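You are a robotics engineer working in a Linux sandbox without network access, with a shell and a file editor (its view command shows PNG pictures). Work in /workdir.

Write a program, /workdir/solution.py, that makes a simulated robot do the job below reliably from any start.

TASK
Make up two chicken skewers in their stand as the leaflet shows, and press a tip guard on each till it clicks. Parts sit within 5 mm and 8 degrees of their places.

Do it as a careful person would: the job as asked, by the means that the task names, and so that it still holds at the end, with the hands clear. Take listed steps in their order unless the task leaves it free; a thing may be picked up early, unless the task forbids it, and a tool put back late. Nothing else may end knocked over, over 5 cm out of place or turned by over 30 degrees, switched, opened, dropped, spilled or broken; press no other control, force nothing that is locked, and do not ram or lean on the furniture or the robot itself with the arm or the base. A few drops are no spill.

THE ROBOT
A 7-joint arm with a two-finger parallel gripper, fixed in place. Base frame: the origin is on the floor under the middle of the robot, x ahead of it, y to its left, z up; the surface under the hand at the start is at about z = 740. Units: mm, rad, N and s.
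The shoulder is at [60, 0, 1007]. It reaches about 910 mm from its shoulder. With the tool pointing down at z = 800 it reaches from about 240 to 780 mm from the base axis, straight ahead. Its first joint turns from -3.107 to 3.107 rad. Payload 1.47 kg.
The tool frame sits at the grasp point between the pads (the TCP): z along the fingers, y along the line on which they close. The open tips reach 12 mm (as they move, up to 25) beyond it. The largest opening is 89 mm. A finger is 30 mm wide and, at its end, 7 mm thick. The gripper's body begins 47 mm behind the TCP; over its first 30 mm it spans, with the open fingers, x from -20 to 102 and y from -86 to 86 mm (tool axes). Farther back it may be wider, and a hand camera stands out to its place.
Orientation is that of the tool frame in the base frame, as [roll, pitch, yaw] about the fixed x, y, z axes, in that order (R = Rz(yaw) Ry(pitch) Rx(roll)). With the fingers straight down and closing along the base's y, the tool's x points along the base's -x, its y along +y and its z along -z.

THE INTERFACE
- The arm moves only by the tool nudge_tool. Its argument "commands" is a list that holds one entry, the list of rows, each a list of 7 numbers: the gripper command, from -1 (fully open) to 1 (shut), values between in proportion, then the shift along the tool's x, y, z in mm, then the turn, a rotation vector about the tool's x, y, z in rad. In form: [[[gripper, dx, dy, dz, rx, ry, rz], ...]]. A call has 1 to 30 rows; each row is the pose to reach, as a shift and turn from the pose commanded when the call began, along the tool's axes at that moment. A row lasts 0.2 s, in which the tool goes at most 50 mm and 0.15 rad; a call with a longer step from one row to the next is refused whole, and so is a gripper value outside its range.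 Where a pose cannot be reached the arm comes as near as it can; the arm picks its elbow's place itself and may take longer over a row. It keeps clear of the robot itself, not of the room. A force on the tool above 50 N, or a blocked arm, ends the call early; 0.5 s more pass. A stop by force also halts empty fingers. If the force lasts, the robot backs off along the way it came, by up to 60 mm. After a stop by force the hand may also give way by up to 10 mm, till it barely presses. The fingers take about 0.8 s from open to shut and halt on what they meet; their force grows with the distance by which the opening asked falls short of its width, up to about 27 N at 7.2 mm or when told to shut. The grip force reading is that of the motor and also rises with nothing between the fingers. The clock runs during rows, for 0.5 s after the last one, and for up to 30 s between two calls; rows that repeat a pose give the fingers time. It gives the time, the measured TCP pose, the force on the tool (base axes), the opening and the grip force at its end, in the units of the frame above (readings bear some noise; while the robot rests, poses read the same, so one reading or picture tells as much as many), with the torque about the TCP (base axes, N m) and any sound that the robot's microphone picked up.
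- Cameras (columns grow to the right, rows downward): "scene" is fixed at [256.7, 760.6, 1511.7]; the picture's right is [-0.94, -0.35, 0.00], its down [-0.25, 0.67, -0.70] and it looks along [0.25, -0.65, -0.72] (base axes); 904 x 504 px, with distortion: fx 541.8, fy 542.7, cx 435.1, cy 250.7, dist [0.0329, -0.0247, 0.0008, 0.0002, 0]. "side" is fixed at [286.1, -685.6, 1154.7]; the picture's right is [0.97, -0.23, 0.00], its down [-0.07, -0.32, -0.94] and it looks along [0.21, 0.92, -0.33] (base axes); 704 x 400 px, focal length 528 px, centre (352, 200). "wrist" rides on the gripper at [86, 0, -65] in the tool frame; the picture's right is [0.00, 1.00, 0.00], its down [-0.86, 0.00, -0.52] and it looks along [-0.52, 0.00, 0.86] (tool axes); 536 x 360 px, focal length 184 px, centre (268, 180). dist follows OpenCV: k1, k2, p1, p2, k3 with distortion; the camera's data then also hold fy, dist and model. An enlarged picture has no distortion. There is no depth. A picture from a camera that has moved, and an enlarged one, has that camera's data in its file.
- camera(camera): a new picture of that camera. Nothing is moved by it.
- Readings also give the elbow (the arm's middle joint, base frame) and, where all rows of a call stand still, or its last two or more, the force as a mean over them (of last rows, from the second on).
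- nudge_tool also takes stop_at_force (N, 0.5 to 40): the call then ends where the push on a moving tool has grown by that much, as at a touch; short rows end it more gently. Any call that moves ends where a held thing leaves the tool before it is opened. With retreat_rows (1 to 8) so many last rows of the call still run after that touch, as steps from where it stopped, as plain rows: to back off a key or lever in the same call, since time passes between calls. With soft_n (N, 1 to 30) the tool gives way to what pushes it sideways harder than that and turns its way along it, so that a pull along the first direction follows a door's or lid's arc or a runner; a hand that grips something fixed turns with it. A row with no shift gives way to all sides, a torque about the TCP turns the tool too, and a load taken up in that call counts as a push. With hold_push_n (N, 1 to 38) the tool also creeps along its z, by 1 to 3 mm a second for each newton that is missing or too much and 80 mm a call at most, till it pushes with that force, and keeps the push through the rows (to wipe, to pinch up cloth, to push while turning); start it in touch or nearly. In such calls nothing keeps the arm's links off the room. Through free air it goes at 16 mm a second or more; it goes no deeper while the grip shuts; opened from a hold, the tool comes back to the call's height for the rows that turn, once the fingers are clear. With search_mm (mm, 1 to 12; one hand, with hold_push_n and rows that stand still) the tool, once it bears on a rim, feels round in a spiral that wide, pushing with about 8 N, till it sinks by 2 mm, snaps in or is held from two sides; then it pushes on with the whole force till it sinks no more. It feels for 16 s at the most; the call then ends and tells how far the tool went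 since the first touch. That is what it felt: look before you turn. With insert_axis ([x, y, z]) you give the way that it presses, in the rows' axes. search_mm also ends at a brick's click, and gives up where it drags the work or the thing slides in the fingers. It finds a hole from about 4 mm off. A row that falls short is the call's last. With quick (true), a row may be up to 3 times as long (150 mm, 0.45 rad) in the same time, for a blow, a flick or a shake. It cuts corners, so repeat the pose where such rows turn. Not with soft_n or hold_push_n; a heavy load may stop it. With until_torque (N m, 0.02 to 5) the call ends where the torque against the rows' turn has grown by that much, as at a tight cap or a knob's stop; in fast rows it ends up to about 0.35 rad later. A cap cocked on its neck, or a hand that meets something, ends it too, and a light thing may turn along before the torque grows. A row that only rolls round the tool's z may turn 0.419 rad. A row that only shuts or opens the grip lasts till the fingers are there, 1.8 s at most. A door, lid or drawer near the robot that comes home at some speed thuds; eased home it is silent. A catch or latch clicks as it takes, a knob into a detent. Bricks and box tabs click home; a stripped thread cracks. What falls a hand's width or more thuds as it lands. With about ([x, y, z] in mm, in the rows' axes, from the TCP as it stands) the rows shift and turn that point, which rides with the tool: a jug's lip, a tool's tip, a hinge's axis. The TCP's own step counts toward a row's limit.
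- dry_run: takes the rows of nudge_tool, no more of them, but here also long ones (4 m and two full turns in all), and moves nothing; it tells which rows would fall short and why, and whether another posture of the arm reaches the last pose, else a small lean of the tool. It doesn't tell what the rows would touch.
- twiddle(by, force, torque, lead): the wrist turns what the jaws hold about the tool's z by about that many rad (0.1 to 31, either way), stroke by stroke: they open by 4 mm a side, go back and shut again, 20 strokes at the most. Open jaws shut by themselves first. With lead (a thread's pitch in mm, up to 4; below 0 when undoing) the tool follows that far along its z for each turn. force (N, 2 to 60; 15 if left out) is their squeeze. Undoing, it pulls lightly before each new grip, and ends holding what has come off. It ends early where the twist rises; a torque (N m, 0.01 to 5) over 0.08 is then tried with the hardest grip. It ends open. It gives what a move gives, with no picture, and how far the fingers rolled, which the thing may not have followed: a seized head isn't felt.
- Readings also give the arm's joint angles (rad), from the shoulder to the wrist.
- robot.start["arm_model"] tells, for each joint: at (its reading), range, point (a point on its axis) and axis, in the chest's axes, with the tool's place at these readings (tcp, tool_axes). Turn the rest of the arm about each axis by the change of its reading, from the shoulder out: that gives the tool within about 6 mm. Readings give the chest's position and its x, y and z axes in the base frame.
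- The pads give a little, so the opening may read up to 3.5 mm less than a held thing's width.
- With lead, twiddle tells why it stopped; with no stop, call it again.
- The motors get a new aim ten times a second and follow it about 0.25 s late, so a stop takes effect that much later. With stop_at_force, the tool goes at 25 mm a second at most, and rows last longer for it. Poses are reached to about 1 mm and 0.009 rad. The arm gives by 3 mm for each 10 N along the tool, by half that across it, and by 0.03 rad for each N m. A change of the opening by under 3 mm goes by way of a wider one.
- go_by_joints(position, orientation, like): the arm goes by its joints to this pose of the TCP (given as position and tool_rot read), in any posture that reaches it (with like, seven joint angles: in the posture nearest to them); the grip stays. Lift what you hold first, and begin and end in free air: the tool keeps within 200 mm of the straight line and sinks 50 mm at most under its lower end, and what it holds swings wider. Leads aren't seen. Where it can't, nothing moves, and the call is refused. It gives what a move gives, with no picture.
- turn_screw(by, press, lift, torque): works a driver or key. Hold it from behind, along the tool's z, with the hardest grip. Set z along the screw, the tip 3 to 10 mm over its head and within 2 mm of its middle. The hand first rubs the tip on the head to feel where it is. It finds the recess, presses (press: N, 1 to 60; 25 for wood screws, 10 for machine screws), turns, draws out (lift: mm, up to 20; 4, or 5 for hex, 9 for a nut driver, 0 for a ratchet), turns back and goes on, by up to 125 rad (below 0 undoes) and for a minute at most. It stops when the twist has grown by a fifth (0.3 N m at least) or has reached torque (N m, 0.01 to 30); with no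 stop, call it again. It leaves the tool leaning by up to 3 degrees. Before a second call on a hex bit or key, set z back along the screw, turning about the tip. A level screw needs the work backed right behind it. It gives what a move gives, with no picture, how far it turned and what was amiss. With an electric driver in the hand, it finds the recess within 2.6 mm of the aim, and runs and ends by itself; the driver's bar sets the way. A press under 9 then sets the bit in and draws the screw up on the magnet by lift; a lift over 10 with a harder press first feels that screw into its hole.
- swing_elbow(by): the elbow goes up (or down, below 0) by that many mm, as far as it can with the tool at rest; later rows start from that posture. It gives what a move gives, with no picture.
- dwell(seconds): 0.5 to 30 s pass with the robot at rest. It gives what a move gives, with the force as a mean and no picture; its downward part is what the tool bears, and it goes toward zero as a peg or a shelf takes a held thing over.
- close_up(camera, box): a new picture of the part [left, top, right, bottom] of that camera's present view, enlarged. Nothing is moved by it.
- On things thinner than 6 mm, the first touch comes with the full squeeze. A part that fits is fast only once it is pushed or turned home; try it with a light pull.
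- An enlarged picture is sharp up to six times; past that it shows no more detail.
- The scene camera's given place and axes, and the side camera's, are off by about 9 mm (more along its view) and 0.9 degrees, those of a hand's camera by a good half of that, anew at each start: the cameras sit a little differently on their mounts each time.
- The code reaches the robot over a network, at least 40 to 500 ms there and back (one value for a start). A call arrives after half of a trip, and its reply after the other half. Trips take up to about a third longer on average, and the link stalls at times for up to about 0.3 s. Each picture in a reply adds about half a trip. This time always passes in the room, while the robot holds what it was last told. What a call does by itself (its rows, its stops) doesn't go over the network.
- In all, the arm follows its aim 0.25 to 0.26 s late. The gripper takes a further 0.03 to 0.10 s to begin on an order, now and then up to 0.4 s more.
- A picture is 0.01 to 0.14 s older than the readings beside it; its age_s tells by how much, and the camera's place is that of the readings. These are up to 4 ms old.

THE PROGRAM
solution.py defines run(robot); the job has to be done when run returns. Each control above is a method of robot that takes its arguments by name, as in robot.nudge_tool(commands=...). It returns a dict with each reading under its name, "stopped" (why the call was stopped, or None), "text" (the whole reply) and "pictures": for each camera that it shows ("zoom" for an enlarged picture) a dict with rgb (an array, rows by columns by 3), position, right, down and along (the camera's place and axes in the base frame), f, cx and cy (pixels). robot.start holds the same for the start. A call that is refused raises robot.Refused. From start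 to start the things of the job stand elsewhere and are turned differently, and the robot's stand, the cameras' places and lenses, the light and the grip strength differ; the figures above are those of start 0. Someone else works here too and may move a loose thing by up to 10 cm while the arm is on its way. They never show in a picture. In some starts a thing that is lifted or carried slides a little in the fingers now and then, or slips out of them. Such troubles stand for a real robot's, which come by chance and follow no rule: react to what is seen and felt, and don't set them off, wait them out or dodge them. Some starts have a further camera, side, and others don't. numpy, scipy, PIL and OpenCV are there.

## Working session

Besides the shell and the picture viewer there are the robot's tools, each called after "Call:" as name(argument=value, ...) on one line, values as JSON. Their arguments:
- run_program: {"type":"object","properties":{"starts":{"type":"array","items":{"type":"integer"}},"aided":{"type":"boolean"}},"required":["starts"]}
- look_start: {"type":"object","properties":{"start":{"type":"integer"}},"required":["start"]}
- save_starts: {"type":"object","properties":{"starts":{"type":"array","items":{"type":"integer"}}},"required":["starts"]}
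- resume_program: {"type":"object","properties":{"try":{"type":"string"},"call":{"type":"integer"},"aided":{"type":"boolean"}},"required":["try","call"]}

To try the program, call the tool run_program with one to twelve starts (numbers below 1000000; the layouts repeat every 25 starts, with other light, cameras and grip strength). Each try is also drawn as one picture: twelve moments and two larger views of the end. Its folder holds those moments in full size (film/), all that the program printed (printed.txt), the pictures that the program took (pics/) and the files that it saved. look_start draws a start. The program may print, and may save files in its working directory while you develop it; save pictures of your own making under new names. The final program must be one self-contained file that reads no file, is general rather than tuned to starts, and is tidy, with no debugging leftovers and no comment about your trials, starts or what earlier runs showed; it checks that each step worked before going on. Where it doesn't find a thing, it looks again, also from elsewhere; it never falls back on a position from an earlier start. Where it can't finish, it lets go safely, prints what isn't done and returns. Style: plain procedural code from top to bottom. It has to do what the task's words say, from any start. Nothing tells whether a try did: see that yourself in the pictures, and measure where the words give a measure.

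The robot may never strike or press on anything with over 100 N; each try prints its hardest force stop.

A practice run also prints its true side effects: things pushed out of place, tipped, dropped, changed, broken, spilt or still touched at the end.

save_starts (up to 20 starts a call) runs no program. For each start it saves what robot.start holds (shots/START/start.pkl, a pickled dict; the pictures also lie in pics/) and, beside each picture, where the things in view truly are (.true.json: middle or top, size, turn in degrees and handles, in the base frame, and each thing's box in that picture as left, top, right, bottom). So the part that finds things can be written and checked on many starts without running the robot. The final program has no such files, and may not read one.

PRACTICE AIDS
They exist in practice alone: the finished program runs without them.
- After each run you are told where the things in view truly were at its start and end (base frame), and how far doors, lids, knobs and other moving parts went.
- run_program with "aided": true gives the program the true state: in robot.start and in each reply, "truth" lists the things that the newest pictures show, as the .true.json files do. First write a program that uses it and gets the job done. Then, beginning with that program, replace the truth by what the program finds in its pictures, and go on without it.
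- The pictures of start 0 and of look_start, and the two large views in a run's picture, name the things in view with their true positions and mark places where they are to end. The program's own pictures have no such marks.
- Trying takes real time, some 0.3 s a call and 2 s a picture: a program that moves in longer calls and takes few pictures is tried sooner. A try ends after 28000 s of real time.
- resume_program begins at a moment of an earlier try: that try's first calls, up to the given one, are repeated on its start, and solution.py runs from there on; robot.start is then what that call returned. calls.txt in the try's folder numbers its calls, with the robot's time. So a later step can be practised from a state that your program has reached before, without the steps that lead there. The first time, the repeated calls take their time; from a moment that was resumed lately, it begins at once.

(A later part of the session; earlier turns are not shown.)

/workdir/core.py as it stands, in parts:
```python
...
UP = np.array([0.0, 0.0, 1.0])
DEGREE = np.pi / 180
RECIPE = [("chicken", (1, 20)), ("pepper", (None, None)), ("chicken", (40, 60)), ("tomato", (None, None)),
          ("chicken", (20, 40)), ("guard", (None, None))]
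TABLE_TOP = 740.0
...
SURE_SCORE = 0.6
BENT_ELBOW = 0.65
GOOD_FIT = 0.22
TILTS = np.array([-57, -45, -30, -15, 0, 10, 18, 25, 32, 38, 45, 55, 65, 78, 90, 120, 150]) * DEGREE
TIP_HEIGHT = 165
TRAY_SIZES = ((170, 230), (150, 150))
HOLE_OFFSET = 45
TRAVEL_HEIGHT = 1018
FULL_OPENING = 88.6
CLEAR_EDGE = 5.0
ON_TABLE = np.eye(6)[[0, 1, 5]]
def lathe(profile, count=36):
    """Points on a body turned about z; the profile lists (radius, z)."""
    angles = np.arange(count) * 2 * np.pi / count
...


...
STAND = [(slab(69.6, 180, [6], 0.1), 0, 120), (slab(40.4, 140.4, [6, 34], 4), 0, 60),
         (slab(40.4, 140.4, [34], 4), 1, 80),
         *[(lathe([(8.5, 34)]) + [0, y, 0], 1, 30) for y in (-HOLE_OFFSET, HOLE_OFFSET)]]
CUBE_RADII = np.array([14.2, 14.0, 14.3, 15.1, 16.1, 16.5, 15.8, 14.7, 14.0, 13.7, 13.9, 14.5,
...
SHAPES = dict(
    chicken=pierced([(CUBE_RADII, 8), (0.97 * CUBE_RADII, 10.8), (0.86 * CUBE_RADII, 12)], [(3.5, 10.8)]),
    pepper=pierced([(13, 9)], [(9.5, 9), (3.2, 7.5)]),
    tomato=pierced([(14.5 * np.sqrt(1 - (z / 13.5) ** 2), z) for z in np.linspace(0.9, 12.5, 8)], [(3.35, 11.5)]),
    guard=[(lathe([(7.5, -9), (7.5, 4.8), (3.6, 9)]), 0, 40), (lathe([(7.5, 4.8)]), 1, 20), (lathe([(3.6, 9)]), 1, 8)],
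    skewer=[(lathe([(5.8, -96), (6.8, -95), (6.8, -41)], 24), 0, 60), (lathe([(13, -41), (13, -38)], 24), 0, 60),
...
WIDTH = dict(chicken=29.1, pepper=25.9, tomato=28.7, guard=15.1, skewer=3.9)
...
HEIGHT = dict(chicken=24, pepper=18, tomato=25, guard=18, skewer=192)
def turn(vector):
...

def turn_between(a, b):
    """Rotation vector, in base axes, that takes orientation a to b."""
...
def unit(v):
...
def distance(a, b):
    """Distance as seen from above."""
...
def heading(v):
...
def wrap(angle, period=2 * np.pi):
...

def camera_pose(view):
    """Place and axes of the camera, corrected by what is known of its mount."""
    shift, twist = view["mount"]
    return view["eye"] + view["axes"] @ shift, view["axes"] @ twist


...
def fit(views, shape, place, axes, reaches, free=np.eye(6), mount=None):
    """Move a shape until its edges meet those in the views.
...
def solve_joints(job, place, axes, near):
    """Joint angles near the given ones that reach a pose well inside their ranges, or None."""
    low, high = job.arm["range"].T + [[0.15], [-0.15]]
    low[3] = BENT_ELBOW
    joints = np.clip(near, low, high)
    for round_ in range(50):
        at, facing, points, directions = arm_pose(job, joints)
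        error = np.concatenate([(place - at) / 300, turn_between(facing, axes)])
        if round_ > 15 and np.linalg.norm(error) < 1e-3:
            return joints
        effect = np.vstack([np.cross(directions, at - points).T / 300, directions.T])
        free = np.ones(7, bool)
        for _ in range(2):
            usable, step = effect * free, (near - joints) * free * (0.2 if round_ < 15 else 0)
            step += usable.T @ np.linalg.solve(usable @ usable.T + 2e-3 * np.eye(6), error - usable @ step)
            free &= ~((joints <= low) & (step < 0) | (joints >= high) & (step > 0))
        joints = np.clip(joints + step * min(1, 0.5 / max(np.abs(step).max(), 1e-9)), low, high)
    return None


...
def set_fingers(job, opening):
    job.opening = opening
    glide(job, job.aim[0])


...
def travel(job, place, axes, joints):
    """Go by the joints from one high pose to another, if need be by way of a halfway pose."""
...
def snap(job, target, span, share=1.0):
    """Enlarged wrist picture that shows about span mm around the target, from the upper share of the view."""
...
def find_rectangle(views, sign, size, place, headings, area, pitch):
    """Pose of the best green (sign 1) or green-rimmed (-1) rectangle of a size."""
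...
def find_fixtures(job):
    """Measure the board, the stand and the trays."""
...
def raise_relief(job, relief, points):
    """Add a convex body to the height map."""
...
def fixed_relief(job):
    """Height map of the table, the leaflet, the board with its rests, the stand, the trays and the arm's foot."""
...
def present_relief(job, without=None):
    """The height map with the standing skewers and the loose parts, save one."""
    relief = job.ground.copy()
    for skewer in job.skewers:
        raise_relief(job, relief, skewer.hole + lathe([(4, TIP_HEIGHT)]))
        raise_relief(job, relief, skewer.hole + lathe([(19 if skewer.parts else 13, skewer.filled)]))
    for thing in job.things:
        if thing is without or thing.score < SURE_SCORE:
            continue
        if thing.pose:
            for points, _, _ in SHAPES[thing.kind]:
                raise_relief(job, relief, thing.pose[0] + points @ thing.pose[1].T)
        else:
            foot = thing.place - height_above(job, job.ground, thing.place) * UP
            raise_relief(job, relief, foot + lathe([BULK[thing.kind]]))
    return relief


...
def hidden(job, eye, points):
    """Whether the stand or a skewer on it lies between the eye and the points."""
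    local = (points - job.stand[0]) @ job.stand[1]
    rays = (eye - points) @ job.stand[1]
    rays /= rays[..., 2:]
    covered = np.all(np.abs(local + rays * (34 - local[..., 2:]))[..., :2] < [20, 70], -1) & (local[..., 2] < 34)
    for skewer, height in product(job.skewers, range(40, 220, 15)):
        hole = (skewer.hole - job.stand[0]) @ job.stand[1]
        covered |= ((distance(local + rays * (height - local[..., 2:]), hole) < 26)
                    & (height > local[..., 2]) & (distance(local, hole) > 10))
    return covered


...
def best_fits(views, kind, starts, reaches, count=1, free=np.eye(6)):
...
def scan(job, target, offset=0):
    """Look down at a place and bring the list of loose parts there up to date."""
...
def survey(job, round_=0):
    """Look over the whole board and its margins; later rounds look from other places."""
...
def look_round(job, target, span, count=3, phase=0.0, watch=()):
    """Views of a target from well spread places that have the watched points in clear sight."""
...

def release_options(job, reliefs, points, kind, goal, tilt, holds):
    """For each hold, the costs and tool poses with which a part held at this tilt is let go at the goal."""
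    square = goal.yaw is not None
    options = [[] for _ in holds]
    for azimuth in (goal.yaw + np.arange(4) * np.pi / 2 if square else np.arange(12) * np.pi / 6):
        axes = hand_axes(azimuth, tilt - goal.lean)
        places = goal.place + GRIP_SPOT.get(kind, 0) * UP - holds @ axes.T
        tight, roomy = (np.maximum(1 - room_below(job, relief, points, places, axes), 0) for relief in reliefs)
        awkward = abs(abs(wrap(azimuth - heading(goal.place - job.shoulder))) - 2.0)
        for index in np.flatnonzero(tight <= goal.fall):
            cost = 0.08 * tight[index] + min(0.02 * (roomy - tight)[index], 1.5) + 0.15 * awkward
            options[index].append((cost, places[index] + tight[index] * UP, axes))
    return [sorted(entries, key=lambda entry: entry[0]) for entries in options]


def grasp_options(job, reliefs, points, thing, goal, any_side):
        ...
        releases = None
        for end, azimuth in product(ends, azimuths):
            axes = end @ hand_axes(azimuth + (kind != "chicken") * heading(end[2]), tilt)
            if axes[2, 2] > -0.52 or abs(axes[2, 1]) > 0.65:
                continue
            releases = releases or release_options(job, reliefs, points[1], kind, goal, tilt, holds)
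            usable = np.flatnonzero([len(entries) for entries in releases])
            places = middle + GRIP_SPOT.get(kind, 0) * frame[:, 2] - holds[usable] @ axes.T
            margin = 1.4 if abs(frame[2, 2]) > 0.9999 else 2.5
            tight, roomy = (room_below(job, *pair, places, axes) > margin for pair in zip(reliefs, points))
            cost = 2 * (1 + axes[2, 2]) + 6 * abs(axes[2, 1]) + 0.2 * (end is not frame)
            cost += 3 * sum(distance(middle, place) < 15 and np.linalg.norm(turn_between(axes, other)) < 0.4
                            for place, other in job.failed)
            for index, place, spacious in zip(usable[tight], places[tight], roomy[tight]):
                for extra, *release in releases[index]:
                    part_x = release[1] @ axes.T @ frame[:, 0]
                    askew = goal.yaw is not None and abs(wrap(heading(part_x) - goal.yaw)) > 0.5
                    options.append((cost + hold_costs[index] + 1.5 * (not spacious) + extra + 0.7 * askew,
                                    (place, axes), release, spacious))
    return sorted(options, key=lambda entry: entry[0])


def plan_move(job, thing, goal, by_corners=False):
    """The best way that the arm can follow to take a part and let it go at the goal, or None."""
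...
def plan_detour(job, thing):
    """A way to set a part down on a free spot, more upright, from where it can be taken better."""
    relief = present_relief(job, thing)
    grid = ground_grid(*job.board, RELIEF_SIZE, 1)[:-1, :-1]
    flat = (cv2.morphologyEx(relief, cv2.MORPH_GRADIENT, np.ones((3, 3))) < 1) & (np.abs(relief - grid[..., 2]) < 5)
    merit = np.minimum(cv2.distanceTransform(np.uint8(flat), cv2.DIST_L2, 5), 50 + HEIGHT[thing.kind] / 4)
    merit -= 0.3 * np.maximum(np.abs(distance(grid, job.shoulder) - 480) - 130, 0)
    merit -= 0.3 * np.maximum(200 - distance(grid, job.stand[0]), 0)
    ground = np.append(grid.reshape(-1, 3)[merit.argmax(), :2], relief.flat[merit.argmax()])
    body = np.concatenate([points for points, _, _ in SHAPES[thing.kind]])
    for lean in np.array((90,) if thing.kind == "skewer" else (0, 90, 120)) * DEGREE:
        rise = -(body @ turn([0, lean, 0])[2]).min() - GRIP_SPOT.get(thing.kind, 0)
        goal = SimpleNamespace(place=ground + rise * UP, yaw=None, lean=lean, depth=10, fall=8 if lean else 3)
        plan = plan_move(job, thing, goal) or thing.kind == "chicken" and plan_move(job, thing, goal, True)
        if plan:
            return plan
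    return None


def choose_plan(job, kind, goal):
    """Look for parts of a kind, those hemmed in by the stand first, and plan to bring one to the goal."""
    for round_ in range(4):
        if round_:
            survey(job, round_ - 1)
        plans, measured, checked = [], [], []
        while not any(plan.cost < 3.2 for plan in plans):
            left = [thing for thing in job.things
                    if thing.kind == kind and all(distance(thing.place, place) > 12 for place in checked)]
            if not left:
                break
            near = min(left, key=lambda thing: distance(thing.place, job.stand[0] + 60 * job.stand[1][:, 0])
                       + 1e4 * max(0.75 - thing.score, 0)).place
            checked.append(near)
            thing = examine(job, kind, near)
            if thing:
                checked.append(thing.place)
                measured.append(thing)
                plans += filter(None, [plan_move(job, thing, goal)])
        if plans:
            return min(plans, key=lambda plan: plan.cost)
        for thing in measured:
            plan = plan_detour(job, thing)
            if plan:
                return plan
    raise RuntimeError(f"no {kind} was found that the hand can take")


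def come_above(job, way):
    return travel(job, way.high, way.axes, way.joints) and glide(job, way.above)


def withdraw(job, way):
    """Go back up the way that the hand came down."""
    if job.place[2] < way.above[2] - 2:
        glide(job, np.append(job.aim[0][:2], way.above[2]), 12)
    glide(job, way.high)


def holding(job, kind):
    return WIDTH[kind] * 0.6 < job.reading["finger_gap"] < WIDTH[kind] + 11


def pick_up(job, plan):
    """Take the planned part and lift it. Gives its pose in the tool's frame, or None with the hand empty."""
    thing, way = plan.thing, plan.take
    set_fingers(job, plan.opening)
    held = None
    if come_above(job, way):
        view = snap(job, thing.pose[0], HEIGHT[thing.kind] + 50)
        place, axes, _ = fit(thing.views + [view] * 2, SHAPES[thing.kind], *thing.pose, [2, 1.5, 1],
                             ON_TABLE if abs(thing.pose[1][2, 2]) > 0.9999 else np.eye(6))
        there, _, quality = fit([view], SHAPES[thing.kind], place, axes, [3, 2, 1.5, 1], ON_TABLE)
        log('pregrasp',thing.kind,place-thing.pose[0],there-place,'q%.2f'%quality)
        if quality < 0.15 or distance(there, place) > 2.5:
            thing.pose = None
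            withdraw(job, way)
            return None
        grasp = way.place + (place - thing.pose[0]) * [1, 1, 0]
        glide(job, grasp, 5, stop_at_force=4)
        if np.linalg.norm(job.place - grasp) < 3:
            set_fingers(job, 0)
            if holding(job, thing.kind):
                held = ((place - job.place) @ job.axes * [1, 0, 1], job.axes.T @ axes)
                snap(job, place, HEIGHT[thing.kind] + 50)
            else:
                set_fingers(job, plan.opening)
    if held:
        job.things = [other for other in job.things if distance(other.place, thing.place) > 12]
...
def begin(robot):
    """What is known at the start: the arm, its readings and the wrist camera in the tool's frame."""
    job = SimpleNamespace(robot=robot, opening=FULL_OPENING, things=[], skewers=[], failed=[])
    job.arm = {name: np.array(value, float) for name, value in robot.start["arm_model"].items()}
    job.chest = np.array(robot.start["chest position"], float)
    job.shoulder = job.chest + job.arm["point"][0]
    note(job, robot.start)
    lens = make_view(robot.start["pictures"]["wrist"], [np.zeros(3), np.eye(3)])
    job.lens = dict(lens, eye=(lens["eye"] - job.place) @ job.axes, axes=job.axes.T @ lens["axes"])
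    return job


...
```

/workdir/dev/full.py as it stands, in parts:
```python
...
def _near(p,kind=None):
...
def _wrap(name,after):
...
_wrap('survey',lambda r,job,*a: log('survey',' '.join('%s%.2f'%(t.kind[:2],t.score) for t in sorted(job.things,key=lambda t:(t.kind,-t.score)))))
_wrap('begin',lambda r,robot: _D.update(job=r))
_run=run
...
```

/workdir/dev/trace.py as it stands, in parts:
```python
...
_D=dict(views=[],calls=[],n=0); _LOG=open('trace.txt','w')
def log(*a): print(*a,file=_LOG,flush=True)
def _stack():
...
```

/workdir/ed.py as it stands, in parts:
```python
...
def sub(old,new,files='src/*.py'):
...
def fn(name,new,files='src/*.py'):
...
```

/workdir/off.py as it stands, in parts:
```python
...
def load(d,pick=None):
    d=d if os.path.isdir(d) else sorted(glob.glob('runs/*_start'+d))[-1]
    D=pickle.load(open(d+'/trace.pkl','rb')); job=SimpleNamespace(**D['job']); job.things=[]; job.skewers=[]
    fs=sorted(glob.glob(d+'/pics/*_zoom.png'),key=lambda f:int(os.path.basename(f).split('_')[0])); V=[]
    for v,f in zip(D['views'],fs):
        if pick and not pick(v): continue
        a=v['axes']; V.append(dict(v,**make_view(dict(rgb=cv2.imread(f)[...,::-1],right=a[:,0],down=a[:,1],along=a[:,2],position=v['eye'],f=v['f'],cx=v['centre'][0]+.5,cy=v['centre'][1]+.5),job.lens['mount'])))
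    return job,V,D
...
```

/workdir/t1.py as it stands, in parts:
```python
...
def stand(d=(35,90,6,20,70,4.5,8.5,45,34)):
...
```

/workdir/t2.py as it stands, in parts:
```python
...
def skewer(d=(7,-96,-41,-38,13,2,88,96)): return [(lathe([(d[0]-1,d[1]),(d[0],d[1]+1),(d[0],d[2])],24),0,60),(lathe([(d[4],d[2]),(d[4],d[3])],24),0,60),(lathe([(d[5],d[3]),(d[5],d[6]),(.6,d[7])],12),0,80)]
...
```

```bash
cd /workdir && cat > e7.py <<'E'
from ed import *
sub('''RECIPE = [("chicken", (1, 20)), ("pepper", (None, None)), ("chicken", (40, 60)), ("tomato", (None, None)),
          ("chicken", (20, 40)), ("guard", (None, None))]''','''# The leaflet's steps: the part for both skewers, and for cubes their turn (degrees) on the left and right one.
RECIPE = [("skewer", None), ("chicken", (-90, -55)), ("pepper", None), ("chicken", (-40, -5)), ("tomato", None),
          ("chicken", (10, 45)), ("guard", None)]''')
sub('low[3] = BENT_ELBOW','low[[3, 5]] = BENT_ELBOW, BENT_WRIST')
sub('BENT_ELBOW = 0.65\n','BENT_ELBOW = 0.65\nBENT_WRIST = 0.45\n')
sub('TIP_HEIGHT = 165\n','TIP_HEIGHT = 165\nCOLLAR_HEIGHT = 31\nHOLE_DEPTH = 27\nGUARD_DEPTH = 11\n')
fn('note','''
def note(job, reply, aim=None, slack=8):
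    """Keep a reply's readings and the pose that is now commanded. Tells whether the move ran through."""
    job.reading = reply
    job.place = np.array(reply["position"], float)
    job.axes = Rotation.from_euler("xyz", reply["tool_rot"]).as_matrix()
    job.clicked |= any(sound in str(reply.get("heard")) for sound in ("snap", "click"))
    arrived = (aim is not None and not reply["stopped"] and "out of reach" not in reply["text"]
               and np.linalg.norm(aim[0] - job.place) < slack and np.linalg.norm(turn_between(aim[1], job.axes)) < 0.05)
    job.aim = aim if arrived else (job.place, job.axes)
    return arrived
''')
fn('glide','''
def glide(job, place, step=30, axes=None, **options):
    """Move the tool in a straight line, step mm a row, turning it on the way if axes are given."""
    start, facing = job.aim
    axes = facing if axes is None else axes
    motion = np.concatenate([(place - start) @ facing, turn_between(facing, axes) @ facing])
    count = int(np.clip(np.ceil(max(np.linalg.norm(motion[:3]) / step, np.linalg.norm(motion[3:]) / 0.04)), 2, 30))
    grip = float(1 - 2 * job.opening / FULL_OPENING)
    rows = [[grip, *(motion * (row + 1) / count).tolist()] for row in range(count)]
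    return note(job, job.robot.nudge_tool(commands=[rows], **options), (place, axes), 2.5 + step / 5)
''')
sub('''    glide(job, job.aim[0])
''','''    glide(job, job.aim[0], 1)
''')
sub("things=[], skewers=[], failed=[])","clicked=False, things=[], skewers=[], failed=[])")
sub('''def release_options(''','''def failures(job, place, axes):
    """How often the hand, turned about like this, has failed at this place."""
    return sum(distance(place, where) < 15 and np.linalg.norm(turn_between(axes, how)) < 0.4
               for where, how in job.failed)


def release_options(''')
sub('''        awkward = abs(abs(wrap(azimuth - heading(goal.place - job.shoulder))) - 2.0)
''','''        awkward = 0.15 * abs(abs(wrap(azimuth - heading(goal.place - job.shoulder))) - 1.7)
        awkward += 3 * failures(job, goal.place, axes) + 2 * (kind == "skewer" and tilt < 40 * DEGREE)
''')
sub("+ 0.15 * awkward","+ awkward")
sub('''            cost += 3 * sum(distance(middle, place) < 15 and np.linalg.norm(turn_between(axes, other)) < 0.4
                            for place, other in job.failed)
''','''            cost += 3 * failures(job, middle, axes)
''')
sub('''                plans += filter(None, [plan_move(job, thing, goal)])
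''','''                plan = plan_move(job, thing, goal)
                if not plan and distance(thing.place, job.stand[0]) < 150:
                    detour = plan_detour(job, thing)
                    if detour:
                        return detour
                plans += [plan] if plan else []
''')
s=open('src/70_act.py').read(); s=s[:s.index('def come_above')]
s+='''def come_above(job, way):
    """Bring the hand down to just above a place. If it can't get there, it stays high up."""
    if not travel(job, way.high, way.axes, way.joints):
        return False
    for step in (30, 10, 5):
        if glide(job, way.above, step):
            return True
        if job.reading["stopped"]:
            break
    glide(job, way.high)
    return False


def withdraw(job, way):
    """Go back up the way that the hand came down."""
    for _ in range(3):
        if job.place[2] < way.above[2] - 2:
            glide(job, np.append(job.aim[0][:2], way.above[2]), 10)
        if glide(job, way.high, axes=way.axes) or job.place[2] > way.high[2] - 15:
            return
    raise RuntimeError("the hand can't get back up")


def holding(job, kind):
    return job.opening == 0 and WIDTH[kind] * 0.6 < job.reading["finger_gap"] < WIDTH[kind] + 11


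def pick_up(job, plan):
    """Take the planned part and lift it. Gives its pose in the tool's frame, or None with the hand empty."""
    thing, way, held = plan.thing, plan.take, None
    kind, pose = thing.kind, thing.pose
    thing.pose = None
    set_fingers(job, plan.opening)
    if come_above(job, way):
        view = snap(job, pose[0], HEIGHT[kind] + 50)
        free = ON_TABLE if is_level(pose[1]) else np.eye(6)
        place, axes, _ = fit(thing.views + [view] * 2, SHAPES[kind], *pose, [2, 1.5, 1], free)
        there, _, quality = fit([view], SHAPES[kind], place, axes, [3, 2, 1.5, 1], ON_TABLE)
        grasp = way.place + (place - pose[0]) * [1, 1, 0]
        if quality > FAINT_FIT and distance(there, place) < 2.5:
            glide(job, grasp, 5, stop_at_force=4)
        if np.linalg.norm(job.place - grasp) < 3:
            set_fingers(job, 0)
            if holding(job, kind):
                held = (place - job.place) @ job.axes * [1, 0, 1], job.axes.T @ axes
            else:
                set_fingers(job, plan.opening)
        withdraw(job, way)
    if held:
        job.things = [other for other in job.things if distance(other.place, thing.place) > 12]
    else:
        job.failed.append((pose[0], way.axes))
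    return held


def see_held(job, kind, held):
    """Pose of the held part in the tool's frame as a picture shows it: it may have slid between the pads."""
    place, axes = job.place + job.axes @ held[0], job.axes @ held[1]
    views = [snap(job, place, HEIGHT[kind] + 50)]
    free = block_diag(job.axes.T * [[0.3], [0.05], [0.3]], job.axes.T * [[0.1], [0.3], [0.1]])
    reaches = [4, 3, 2, 1.5, 1, 1]
    found = fit(views, SHAPES[kind], place, axes, reaches, free)
    starts = [(place + job.axes @ [x, 0, z], turn(angle * job.axes[:, 1]) @ axes)
              for x, z, angle in product((-10, -5, 0, 5, 10), (-5, 0, 5), (-0.2, 0, 0.2))]
    other = best_fits(views, kind, starts, reaches, 1, free)[0]
    place, axes, quality = other if other[2] > found[2] + 0.12 else found
    return ((place - job.place) @ job.axes, job.axes.T @ axes) if quality > GOOD_FIT else held


def line_up(plan, held):
    """Tool place and axes with which the held part stands upright on its seat."""
    height, axes = HEIGHT[plan.thing.kind], plan.leave.axes
    upward = held[1][:, 2] * np.sign(axes[2] @ held[1][:, 2])
    lean = np.cross(axes @ upward, UP)
    axes = turn(unit(lean) * np.clip(np.linalg.norm(lean) - 1 / height, 0, 0.3)) @ axes
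    return plan.goal.place - height / 2 * UP - axes @ (held[0] - height / 2 * upward), axes


def slide_home(job, plan, held):
    """Lower the held part over the tip or into the hole, feeling round if it meets the rim. Tells if it went in."""
    kind, way = plan.thing.kind, plan.leave
    force, spread = (9, 0.8) if kind == "skewer" else (5, 1.6)
    for attempt in range(10):
        if not holding(job, kind):
            return False
        held = see_held(job, kind, held)
        seat, axes = line_up(plan, held)
        seat += turn(2.4 * attempt * UP) @ [spread * np.sqrt(max(attempt - 1, 0)), 0, 0]
        mouth = seat + plan.goal.depth * UP
        if not glide(job, mouth + 6 * UP, 5, axes):
            continue
        glide(job, mouth - 9 * UP, 2, stop_at_force=force)
        if job.place[2] < mouth[2] - 5.5:
            glide(job, np.append(seat[:2], max(seat[2], way.place[2])), 5, stop_at_force=force)
            if job.place[2] < max(mouth[2] - 16, seat[2] + 5):
                return holding(job, kind)
        glide(job, np.append(job.aim[0][:2], mouth[2] + 10), 5)
    return False


def press_guard(job, plan):
    """Press the held guard down until it clicks, with a fresh grip and more force if it doesn't at once."""
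    place = job.place
    for force in (12, 20, 28):
        glide(job, place - (1 + force / 2) * UP, 1, stop_at_force=force)
        if job.clicked:
            return
        set_fingers(job, plan.release)
        glide(job, place, 5)
        set_fingers(job, 0)


def deliver(job, plan, held):
    """Bring the held part to the stand and let it go on its seat. If it won't go there, it stays in the hand."""
    if not come_above(job, plan.leave):
        return
    job.clicked = False
    if slide_home(job, plan, held):
        if plan.thing.kind == "guard":
            press_guard(job, plan)
        set_fingers(job, plan.release)
    withdraw(job, plan.leave)


def set_down(job, way, opening):
    """Put the held part down on the worktop."""
    if come_above(job, way):
        glide(job, way.place, 5, stop_at_force=3)
        set_fingers(job, opening)
        withdraw(job, way)


def is_seated(job, kind, goal):
    """Whether pictures from round the stand show such a part at the goal. They also tell if the stand has moved."""
    yaws = np.arange(12) * np.pi / 6 if kind == "chicken" else [0]
    for phase in (0, 0.5):
        views = look_round(job, goal.place, 240, 3, phase, [goal.place])
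        starts = [(goal.place, turn(yaw * UP)) for yaw in yaws]
        place, axes, quality = best_fits(views, kind, starts, [6, 4, 3, 2, 1.5, 1])[0]
        follow_stand(job, views)
        if quality > (FAINT_FIT if kind == "skewer" else GOOD_FIT) and abs(place - goal.place)[2] < 5:
            return True
    return False


def next_goal(job, kind, side, yaw):
    """Where the middle of the next part on a side belongs, how deep it goes on, and how far it may slide by itself."""
    if kind == "skewer":
        foot, depth = -HOLE_DEPTH, HOLE_DEPTH
    else:
        foot = TIP_HEIGHT - GUARD_DEPTH if kind == "guard" else job.filled[side]
        depth = TIP_HEIGHT - foot
    return SimpleNamespace(place=hole_place(job, side) + (foot + HEIGHT[kind] / 2) * UP, lean=0, depth=depth,
                           yaw=None if yaw is None else heading(job.stand[1][:, 0]) + yaw * DEGREE,
                           fall=np.clip(depth - HOLE_DEPTH, 0, 32))


def add_part(job, kind, side, yaw):
    """Fetch a part and mount it on one side of the stand, starting over whenever a step doesn't work."""
    job.failed = []
    for _ in range(10):
        goal = next_goal(job, kind, side, yaw)
        plan = choose_plan(job, kind, goal)
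        held = pick_up(job, plan)
        if not held:
            continue
        if holding(job, kind) and plan.goal is goal:
            deliver(job, plan, held)
        elif holding(job, kind):
            set_down(job, plan.leave, plan.release)
        if holding(job, kind):
            job.failed.append((plan.goal.place, plan.leave.axes))
            set_down(job, plan.take, plan.opening)
            if holding(job, kind):
                break
        elif plan.goal is goal and is_seated(job, kind, goal):
            if kind == "guard" and not job.clicked:
                raise RuntimeError("a tip guard is on its tip but did not click")
            job.filled[side] = COLLAR_HEIGHT if kind == "skewer" else TIP_HEIGHT - goal.depth + HEIGHT[kind]
            return
        elif job.opening:
            scan(job, plan.goal.place)
        else:
            survey(job)
    raise RuntimeError(f"the {kind} would not go on")
'''
open('src/70_act.py','w').write(s)
fn('run','''
def let_go(job):
    """Lower whatever the hand still holds until it touches, open the fingers and rise clear."""
    if job.opening == 0 and job.reading["finger_gap"] > 2:
        glide(job, np.append(job.place[:2], TABLE_TOP + 28), 5, stop_at_force=3)
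        set_fingers(job, job.reading["finger_gap"] + 14)
    glide(job, np.append(job.place[:2], max(job.place[2], TRAVEL_HEIGHT + 60)), 15)


def run(robot):
    job = begin(robot)
    steps = [(kind, side, yaws and yaws[side]) for kind, yaws in RECIPE for side in (0, 1)]
    try:
        find_fixtures(job)
        survey(job)
        while steps:
            add_part(job, *steps[0])
            steps.pop(0)
        print("Both skewers are made up and both tip guards have clicked.")
    except (RuntimeError, robot.Refused) as trouble:
        print(f"Stopped: {trouble}.")
        print("Not done:", ", ".join(f"{kind} ({('left', 'right')[side]})" for kind, side, _ in steps))
    let_go(job)
''')
sub("skewers=[], failed","filled={}, failed")
sub('''    for skewer in job.skewers:
        raise_relief(job, relief, skewer.hole + lathe([(4, TIP_HEIGHT)]))
        raise_relief(job, relief, skewer.hole + lathe([(19 if skewer.parts else 13, skewer.filled)]))
''','''    for side, filled in job.filled.items():
        for ring in ((4, TIP_HEIGHT), (19 if filled > COLLAR_HEIGHT else 13, filled)):
            raise_relief(job, relief, hole_place(job, side) + lathe([ring]))
''')
sub('''    for skewer, height in product(job.skewers, range(40, 220, 15)):
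        hole = (skewer.hole - job.stand[0]) @ job.stand[1]
        covered |= ((distance(local + rays * (height - local[..., 2:]), hole) < 26)
                    & (height > local[..., 2]) & (distance(local, hole) > 10))
''','''    for side, height in product(job.filled, range(40, 220, 15)):
        covered |= ((distance(local + rays * (height - local[..., 2:]), HOLES[side]) < 26)
                    & (height > local[..., 2]) & (distance(local, HOLES[side]) > 10))
''')
sub("HOLE_OFFSET = 45\n","HOLES = np.array([[0, 45, 34], [0, -45, 34]])\nFAINT_FIT = 0.12\n")
sub("*[(lathe([(8.5, 34)]) + [0, y, 0], 1, 30) for y in (-HOLE_OFFSET, HOLE_OFFSET)]]","*[(hole + lathe([(8.5, 0)]), 1, 30) for hole in HOLES]]")
sub('''def camera_pose(view):''','''def is_level(axes):
    return abs(axes[2, 2]) > 0.9999


def camera_pose(view):''')
sub("1.4 if abs(frame[2, 2]) > 0.9999 else","1.4 if is_level(frame) else")
open('src/30_look.py','a').write('''

def hole_place(job, side):
    return job.stand[0] + job.stand[1] @ HOLES[side]


def follow_stand(job, views):
    """Check in the views that the stand is where it was, and measure it anew if not."""
    reaches = [6, 4, 3, 2, 1.5, 1]
    place, _, quality = fit(views, STAND, *job.stand, reaches, ON_TABLE)
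    if quality > FAINT_FIT and distance(place, job.stand[0]) < 1.5:
        return
    views = look_round(job, job.stand[0], 380)
    angles = heading(job.stand[1][:, 0]) + np.linspace(-0.5, 0.5, 31)
    starts = job.stand, find_rectangle(views, -1, (70, 180), job.stand[0], angles, (300, 410), 3)
    *pose, quality = max((fit(views, STAND, *start, [12, 9] + reaches, ON_TABLE) for start in starts),
                         key=lambda entry: entry[2])
    if quality > FAINT_FIT:
        job.stand = pose
        job.ground = fixed_relief(job)
''')
s=open('dev/full.py').read()
s=s.replace("_wrap('begin'","""_wrap('see_held',lambda r,job,kind,held: log('held',kind,r[0],'moved',r[0]-held[0],'turned',np.degrees(turn_between(held[1],r[1]))))
_wrap('is_seated',lambda r,job,kind,goal: log('SEATED' if r else 'NOT_SEATED',kind,_near(goal.place,kind),'stand',job.stand[0],[t['centre'] for t in _D.get('truth') or [] if t['name']=='skewer stand']))
_wrap('slide_home',lambda r,*a: r or log('SLIDE_FAILED'))
_wrap('set_down',lambda r,*a: log('SET_DOWN'))
_wrap('pick_up',lambda r,*a: r or log('PICK_FAILED'))
_wrap('fit',lambda r,views,shape,p,*a: _stack()[0] in('see_held','pick_up','follow_stand','measure_stand') and log('   fit',_stack()[0],'q%.2f'%r[2],r[0]-p))
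_wrap('best_fits',lambda r,views,kind,st,*a: _stack()[0] in('see_held','is_seated') and log('   best',_stack()[0],kind,'q%.2f'%r[0][2],r[0][0]-st[len(st)//2][0]))
_wrap('begin'""")
open('dev/full.py','w').write(s)
E
python e7.py && sed -i 's/job.skewers=\[\]/job.filled={}/; s/skewers=\[\]/filled={}/' off.py && ./build.sh trace full && cat t10.py plan_all.sh; python -m pyflakes core.py
```

```text
1179 solution.py
from off import *
from mont import start
def mk(s):
    job=begin(SimpleNamespace(start=start(s))); T=truth(s); m,B=board_of(T); m[2]=754
    job.board=(m,B); job.stand=(m+B@[20,0,0],B); job.trays=[(m+B@[0,250,0],B),(m+B@[30,-200,0],B)]; job.ground=fixed_relief(job)
    for t in T:
        if t['name'] not in KIND: continue
        k=KIND[t['name']]; c=np.array(t['centre']); R=turn(t['yaw']*DEGREE*UP)
        if k=='skewer': R=R@turn([-np.pi/2,0,0])
        elif t['tilt']: R=(B if abs(((c-m)@B)[1])<440 else turn(np.pi/2*UP)@B)@turn([0,-t['tilt']*DEGREE,0])
        else: c[2]+=HEIGHT[k]/2-height_above(job,job.ground,c)
        job.things.append(SimpleNamespace(kind=k,place=c-(k=='skewer')*68*R[:,2],score=1,pose=None,true=(c,R)))
    return job
if __name__=='__main__':
  for s in map(int,sys.argv[1:]):
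    job=mk(s); out=[]; t0=time.time(); holes=[job.stand[0]+job.stand[1]@[0,y,34] for y in (45,-45)]
    for n,k in enumerate(('skewer','chicken','pepper','chicken','tomato','chicken','guard')):
        for i,h in enumerate(holes):
            sk=job.skewers[i] if n else None
            z,d=(69,27) if n==0 else (163,11) if k=='guard' else (sk.filled+HEIGHT[k]/2,165-sk.filled)
            goal=SimpleNamespace(place=h+z*UP,yaw=.4*n+i if k=='chicken' else None,lean=0,depth=d,fall=0 if k in('skewer','guard') else 32)
            plan=None
            for th in [t for t in job.things if t.kind==k]:
                th.pose=th.true; p=plan_move(job,th,goal)
                if p and (not plan or p.cost<plan.cost): plan=p
                if plan and plan.cost<3.2: break
            if not plan:
                if not [t for t in job.things if t.kind==k]: out.append('--'); continue
                plan=plan_detour(job,th); out.append(('DETOUR' if plan else 'NONE')+str((k,*((th.place-job.stand[0])@job.stand[1])[:2].round().tolist(),round(wrap(heading(th.pose[1][:,0])-heading(job.stand[1][:,0]),np.pi/2)/DEGREE))).replace(' ',''))
            if plan:
                th=plan.thing; hold=(th.pose[0]-plan.take.place)@plan.take.axes
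                out.append('%s%.1f/t%.0f/f%.0f%s'%(k[0],plan.cost,-np.degrees(np.arctan2(plan.leave.axes[2,0],-plan.leave.axes[2,2])),(plan.leave.place+plan.leave.axes@hold-plan.goal.place)[2],'!'*int(plan.opening<plan.release)))
            job.things=[t for t in job.things if t is not th]
            if n==0: job.skewers.append(SimpleNamespace(hole=h,filled=31,parts=[]))
            else: sk.filled+=HEIGHT[k]; sk.parts.append(k)
    print(s,'%.0fs'%(time.time()-t0),' '.join(out).replace('-0','0'))
export OMP_NUM_THREADS=1 OPENBLAS_NUM_THREADS=1; echo $@ | xargs -n1 -P2 python t10.py | sort -n | python -c "
import sys
for l in sys.stdin:
    w=l.split(); print(*w[:2],*[x for x in w[2:] if '/' not in x or '!' in x or float(x[1:].split('/')[0])>2.9 or (x[0]!='s' and abs(int(x.split('/')[1][1:]))>38)])"
python3.13: No module named pyflakes
```

```bash
cd /workdir && python - <<'E'
s=open('t10.py').read()
a=s.index("    for n,k in enumerate"); b=s.index("            plan=None")
s=s[:a]+"""    for k,yaws in RECIPE:
        for i in (0,1):
            goal=next_goal(job,k,i,yaws and yaws[i])
"""+s[b:]
a=s.index("            if n==0: job.skewers"); b=s.index("    print(s,")
s=s[:a]+"            job.filled[i]=31 if k=='skewer' else 165-goal.depth+HEIGHT[k]\n"+s[b:]
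open('t10.py','w').write(s)
E
bash plan_all.sh $(seq 0 24)
```

```text
0 33s p3.0/t32/f0!
1 42s c1.4/t78/f1
2 33s
3 56s c1.2/t-57/f3 DETOUR('chicken',72.0,-14.0,42) g4.1/t-57/f0!
4 32s p1.2/t65/f2
5 52s c4.5/t-57/f0!
6 34s
7 63s NONE('chicken',69.0,58.0,-2)
8 36s
9 36s
10 33s p1.0/t65/f7 g2.7/t0/f0!
11 36s
12 34s
13 41s
14 37s c3.1/t-30/f3! p5.9/t10/f30! c1.9/t-15/f0!
15 40s p4.2/t-30/f0! g2.6/t-57/f0
16 29s c0.6/t45/f2 p1.3/t-57/f5
17 31s p2.5/t-45/f0
18 73s c2.0/t-57/f0 DETOUR('chicken',101.0,59.0,12) c2.9/t-45/f0!
19 31s
20 36s
21 37s
22 34s
23 35s
24 35s
```

Call:
run_program(starts=[104], aided=true)

```text
start 104: the program ran to its end; ended at 894 s after 592 calls; force stops 0; side effects: none; picture: runs/018_start104/film.png
truly, at the start (base frame, mm): steel skewer middle [441.0, -130.0, 771.0], turned -90.0 degrees; chicken cube middle [324.0, 101.0, 766.0], turned -136.0 degrees; green pepper ring middle [559.0, 137.0, 763.0], turned -35.0 degrees; chicken cube middle [500.0, 373.0, 770.0], turned -56.0 degrees; cherry tomato middle [389.0, 108.0, 766.0], turned -38.0 degrees; chicken cube middle [351.0, 211.0, 766.0], turned -8.0 degrees; steel skewer middle [441.0, -190.0, 771.0], turned -90.0 degrees; chicken cube middle [356.0, 161.0, 766.0], turned 10.0 degrees; green pepper ring middle [281.0, -232.0, 752.0], turned -88.0 degrees; chicken cube middle [553.0, 215.0, 766.0], turned 39.0 degrees; cherry tomato middle [286.0, 202.0, 752.0], turned 163.0 degrees; chicken cube middle [314.0, 361.0, 766.0], turned 113.0 degrees; tip guard middle [375.0, 265.0, 763.0], turned -37.0 degrees; tip guard middle [282.0, -2.0, 749.0], turned 51.0 degrees; steel vegetable tray middle [480.0, -10.0, 760.0], turned -90.0 degrees; skewer stand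 middle [470.0, 190.0, 771.0], turned -90.0 degrees
truly, at the end (base frame, mm): steel skewer middle [470.0, 235.0, 857.0], turned -142.0 degrees; chicken cube middle [470.0, 235.0, 922.0], turned 10.0 degrees; green pepper ring middle [469.0, 235.0, 852.0], turned 98.0 degrees; chicken cube middle [469.0, 146.0, 873.0], turned -4.0 degrees; cherry tomato middle [470.0, 234.0, 897.0], turned 18.0 degrees; chicken cube middle [470.0, 144.0, 831.0], turned -54.0 degrees; steel skewer middle [470.0, 145.0, 857.0], turned -12.0 degrees; chicken cube middle [470.0, 235.0, 831.0], turned -90.0 degrees; green pepper ring middle [469.0, 145.0, 852.0], turned -19.0 degrees; chicken cube middle [470.0, 234.0, 873.0], turned -38.0 degrees; cherry tomato middle [471.0, 144.0, 897.0], turned 106.0 degrees; chicken cube middle [471.0, 144.0, 922.0], turned 45.0 degrees; tip guard middle [470.0, 235.0, 951.0], turned -88.0 degrees; tip guard middle [470.0, 145.0, 951.0], turned -177.0 degrees; steel vegetable tray middle [480.0, -10.0, 760.0], turned -90.0 degrees; skewer stand middle [470.0, 190.0, 771.0], turned -90.0 degrees
Both skewers are made up and both tip guards have clicked.
```

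```bash
cd /workdir && cat > rep.py <<'E'
"""short report of run folders"""
import sys,glob,re,numpy as np
for d in sorted(sum([glob.glob('runs/'+a+'*') for a in sys.argv[1:]],[])):
    L=open(d+'/trace.txt').read().split('\n'); print('==',d,L[-2][:40]); n='';tries=0;qs={};last=''
    for l in L:
        m=re.match(r'  (#\d+)',l)
        if m: n=m.group(1)
        if l.startswith('held'):
            tries+=1; mv=np.array(re.findall(r'\[(.*?)\]',l)[1].split(),float); tu=np.array(re.findall(r'\[(.*?)\]',l)[2].split(),float)
            if np.linalg.norm(mv)>3.2 or np.linalg.norm(tu)>6 or not mv.any(): print(' ',n,l[:130])
        m=re.match(r'   (fit|best) (\w+) (\w+ )?q(-?[\d.]+)',l)
        if m and m.group(2,1)!=('see_held','best'): qs.setdefault(m.group(2)+('_sk' if m.group(3)=='skewer ' else ''),[]).append(float(m.group(4)))
        if 'SEATED' in l:
            if tries>1 or 'NOT' in l: print(' ',n,'tries',tries,l[:70])
            tries=0
        elif l.startswith('NEWPLACE'):
            if float(l.split(',')[3].split(')')[0])<815: print(' ',n,l)
        elif re.search(r'FAILED|SET_DOWN|plan NONE|out of reach|leant|Error|thud',l) or ('stopped' in l and 'as much as' not in l) or (l.startswith('survey') and int(n[1:])>60): print(' ',n,l[:250].strip())
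        elif 'REFUSED' in l and 'REFUSED' in last and 'come_above' in l: print(' ',n,'REFUSED twice')
        last=l
    print('  minq',{k:min(v) for k,v in qs.items()},'refused',sum('REFUSED' in l for l in L))
E
python rep.py 018; grep -E "^held|slide_home" runs/018*/trace.txt | head -14 | cut -c1-170
```

```text
== runs/018_start104 cpu 84.094252035
  #142 SET_DOWN
  #246 PICK_FAILED
  #257 PICK_FAILED
  #268 PICK_FAILED
  #417 held tomato [-4.49 -0.22 12.43] moved [ 3.57 -0.22 -2.78] turned [-0.15 -0.89 -0.01]
  #428 tries 2 SEATED tomato TRUTH tomato d[ 0.4 -0.6 -0.3] yaw105 tilt0 stand [469.4
  minq {'measure_stand': 0.42, 'pick_up': 0.32, 'see_held': 0.17, 'is_seated_sk': 0.22, 'follow_stand': 0.1, 'is_seated': 0.37} refused 17
held skewer [ 8.69 -0.12 20.75] moved [ 0.37 -0.12  0.71] turned [ 0.35 -0.84 -0.79]
  #71 t103 deliver/slide_home/glide [462.0, 248.1, 906.5] F [-0.2, -0.6, -0.7] gap 3.9  
  #72 t106 deliver/slide_home/glide [461.9, 247.8, 891.2] F [-0.6, -0.7, 0.1] gap 3.9  
  #73 t107 deliver/slide_home/glide [461.8, 248.0, 873.9] F [-0.2, -1.5, 0.6] gap 3.9  
held skewer [ 8.55  0.57 18.61] moved [-0.38  0.57  0.49] turned [ 0.04 -1.    0.01]
  #108 t158 deliver/slide_home/glide [470.1, 128.4, 902.8] F [0.2, 0.3, -0.8] gap 4.0  
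  #109 t160 deliver/slide_home/glide [469.9, 128.8, 887.1] F [1.6, 2.6, -0.3] gap 3.8  
  #110 t162 deliver/slide_home/glide [470.2, 128.7, 870.2] F [-0.1, 1.3, 0.3] gap 3.8  
held chicken [ 0.76 -0.17 23.87] moved [ 0.87 -0.17  1.38] turned [-0.37  0.05 -0.48]
  #162 t250 deliver/slide_home/glide [482.1, 234.9, 990.7] F [0.1, -0.2, -0.4] gap 29.0  
  #163 t252 deliver/slide_home/glide [481.6, 234.9, 976.1] F [-0.2, -0.6, 0.4] gap 29.0  
  #164 t258 deliver/slide_home/glide [481.6, 235.3, 855.1] F [0.3, -0.7, -0.3] gap 29.0  
held chicken [ 0.89 -0.14 22.72] moved [ 1.4  -0.14  0.76] turned [-0.18  2.32 -0.11]
  #193 t300 deliver/slide_home/glide [459.3, 138.0, 990.1] F [-0.6, 0.0, 0.6] gap 29.0  
```

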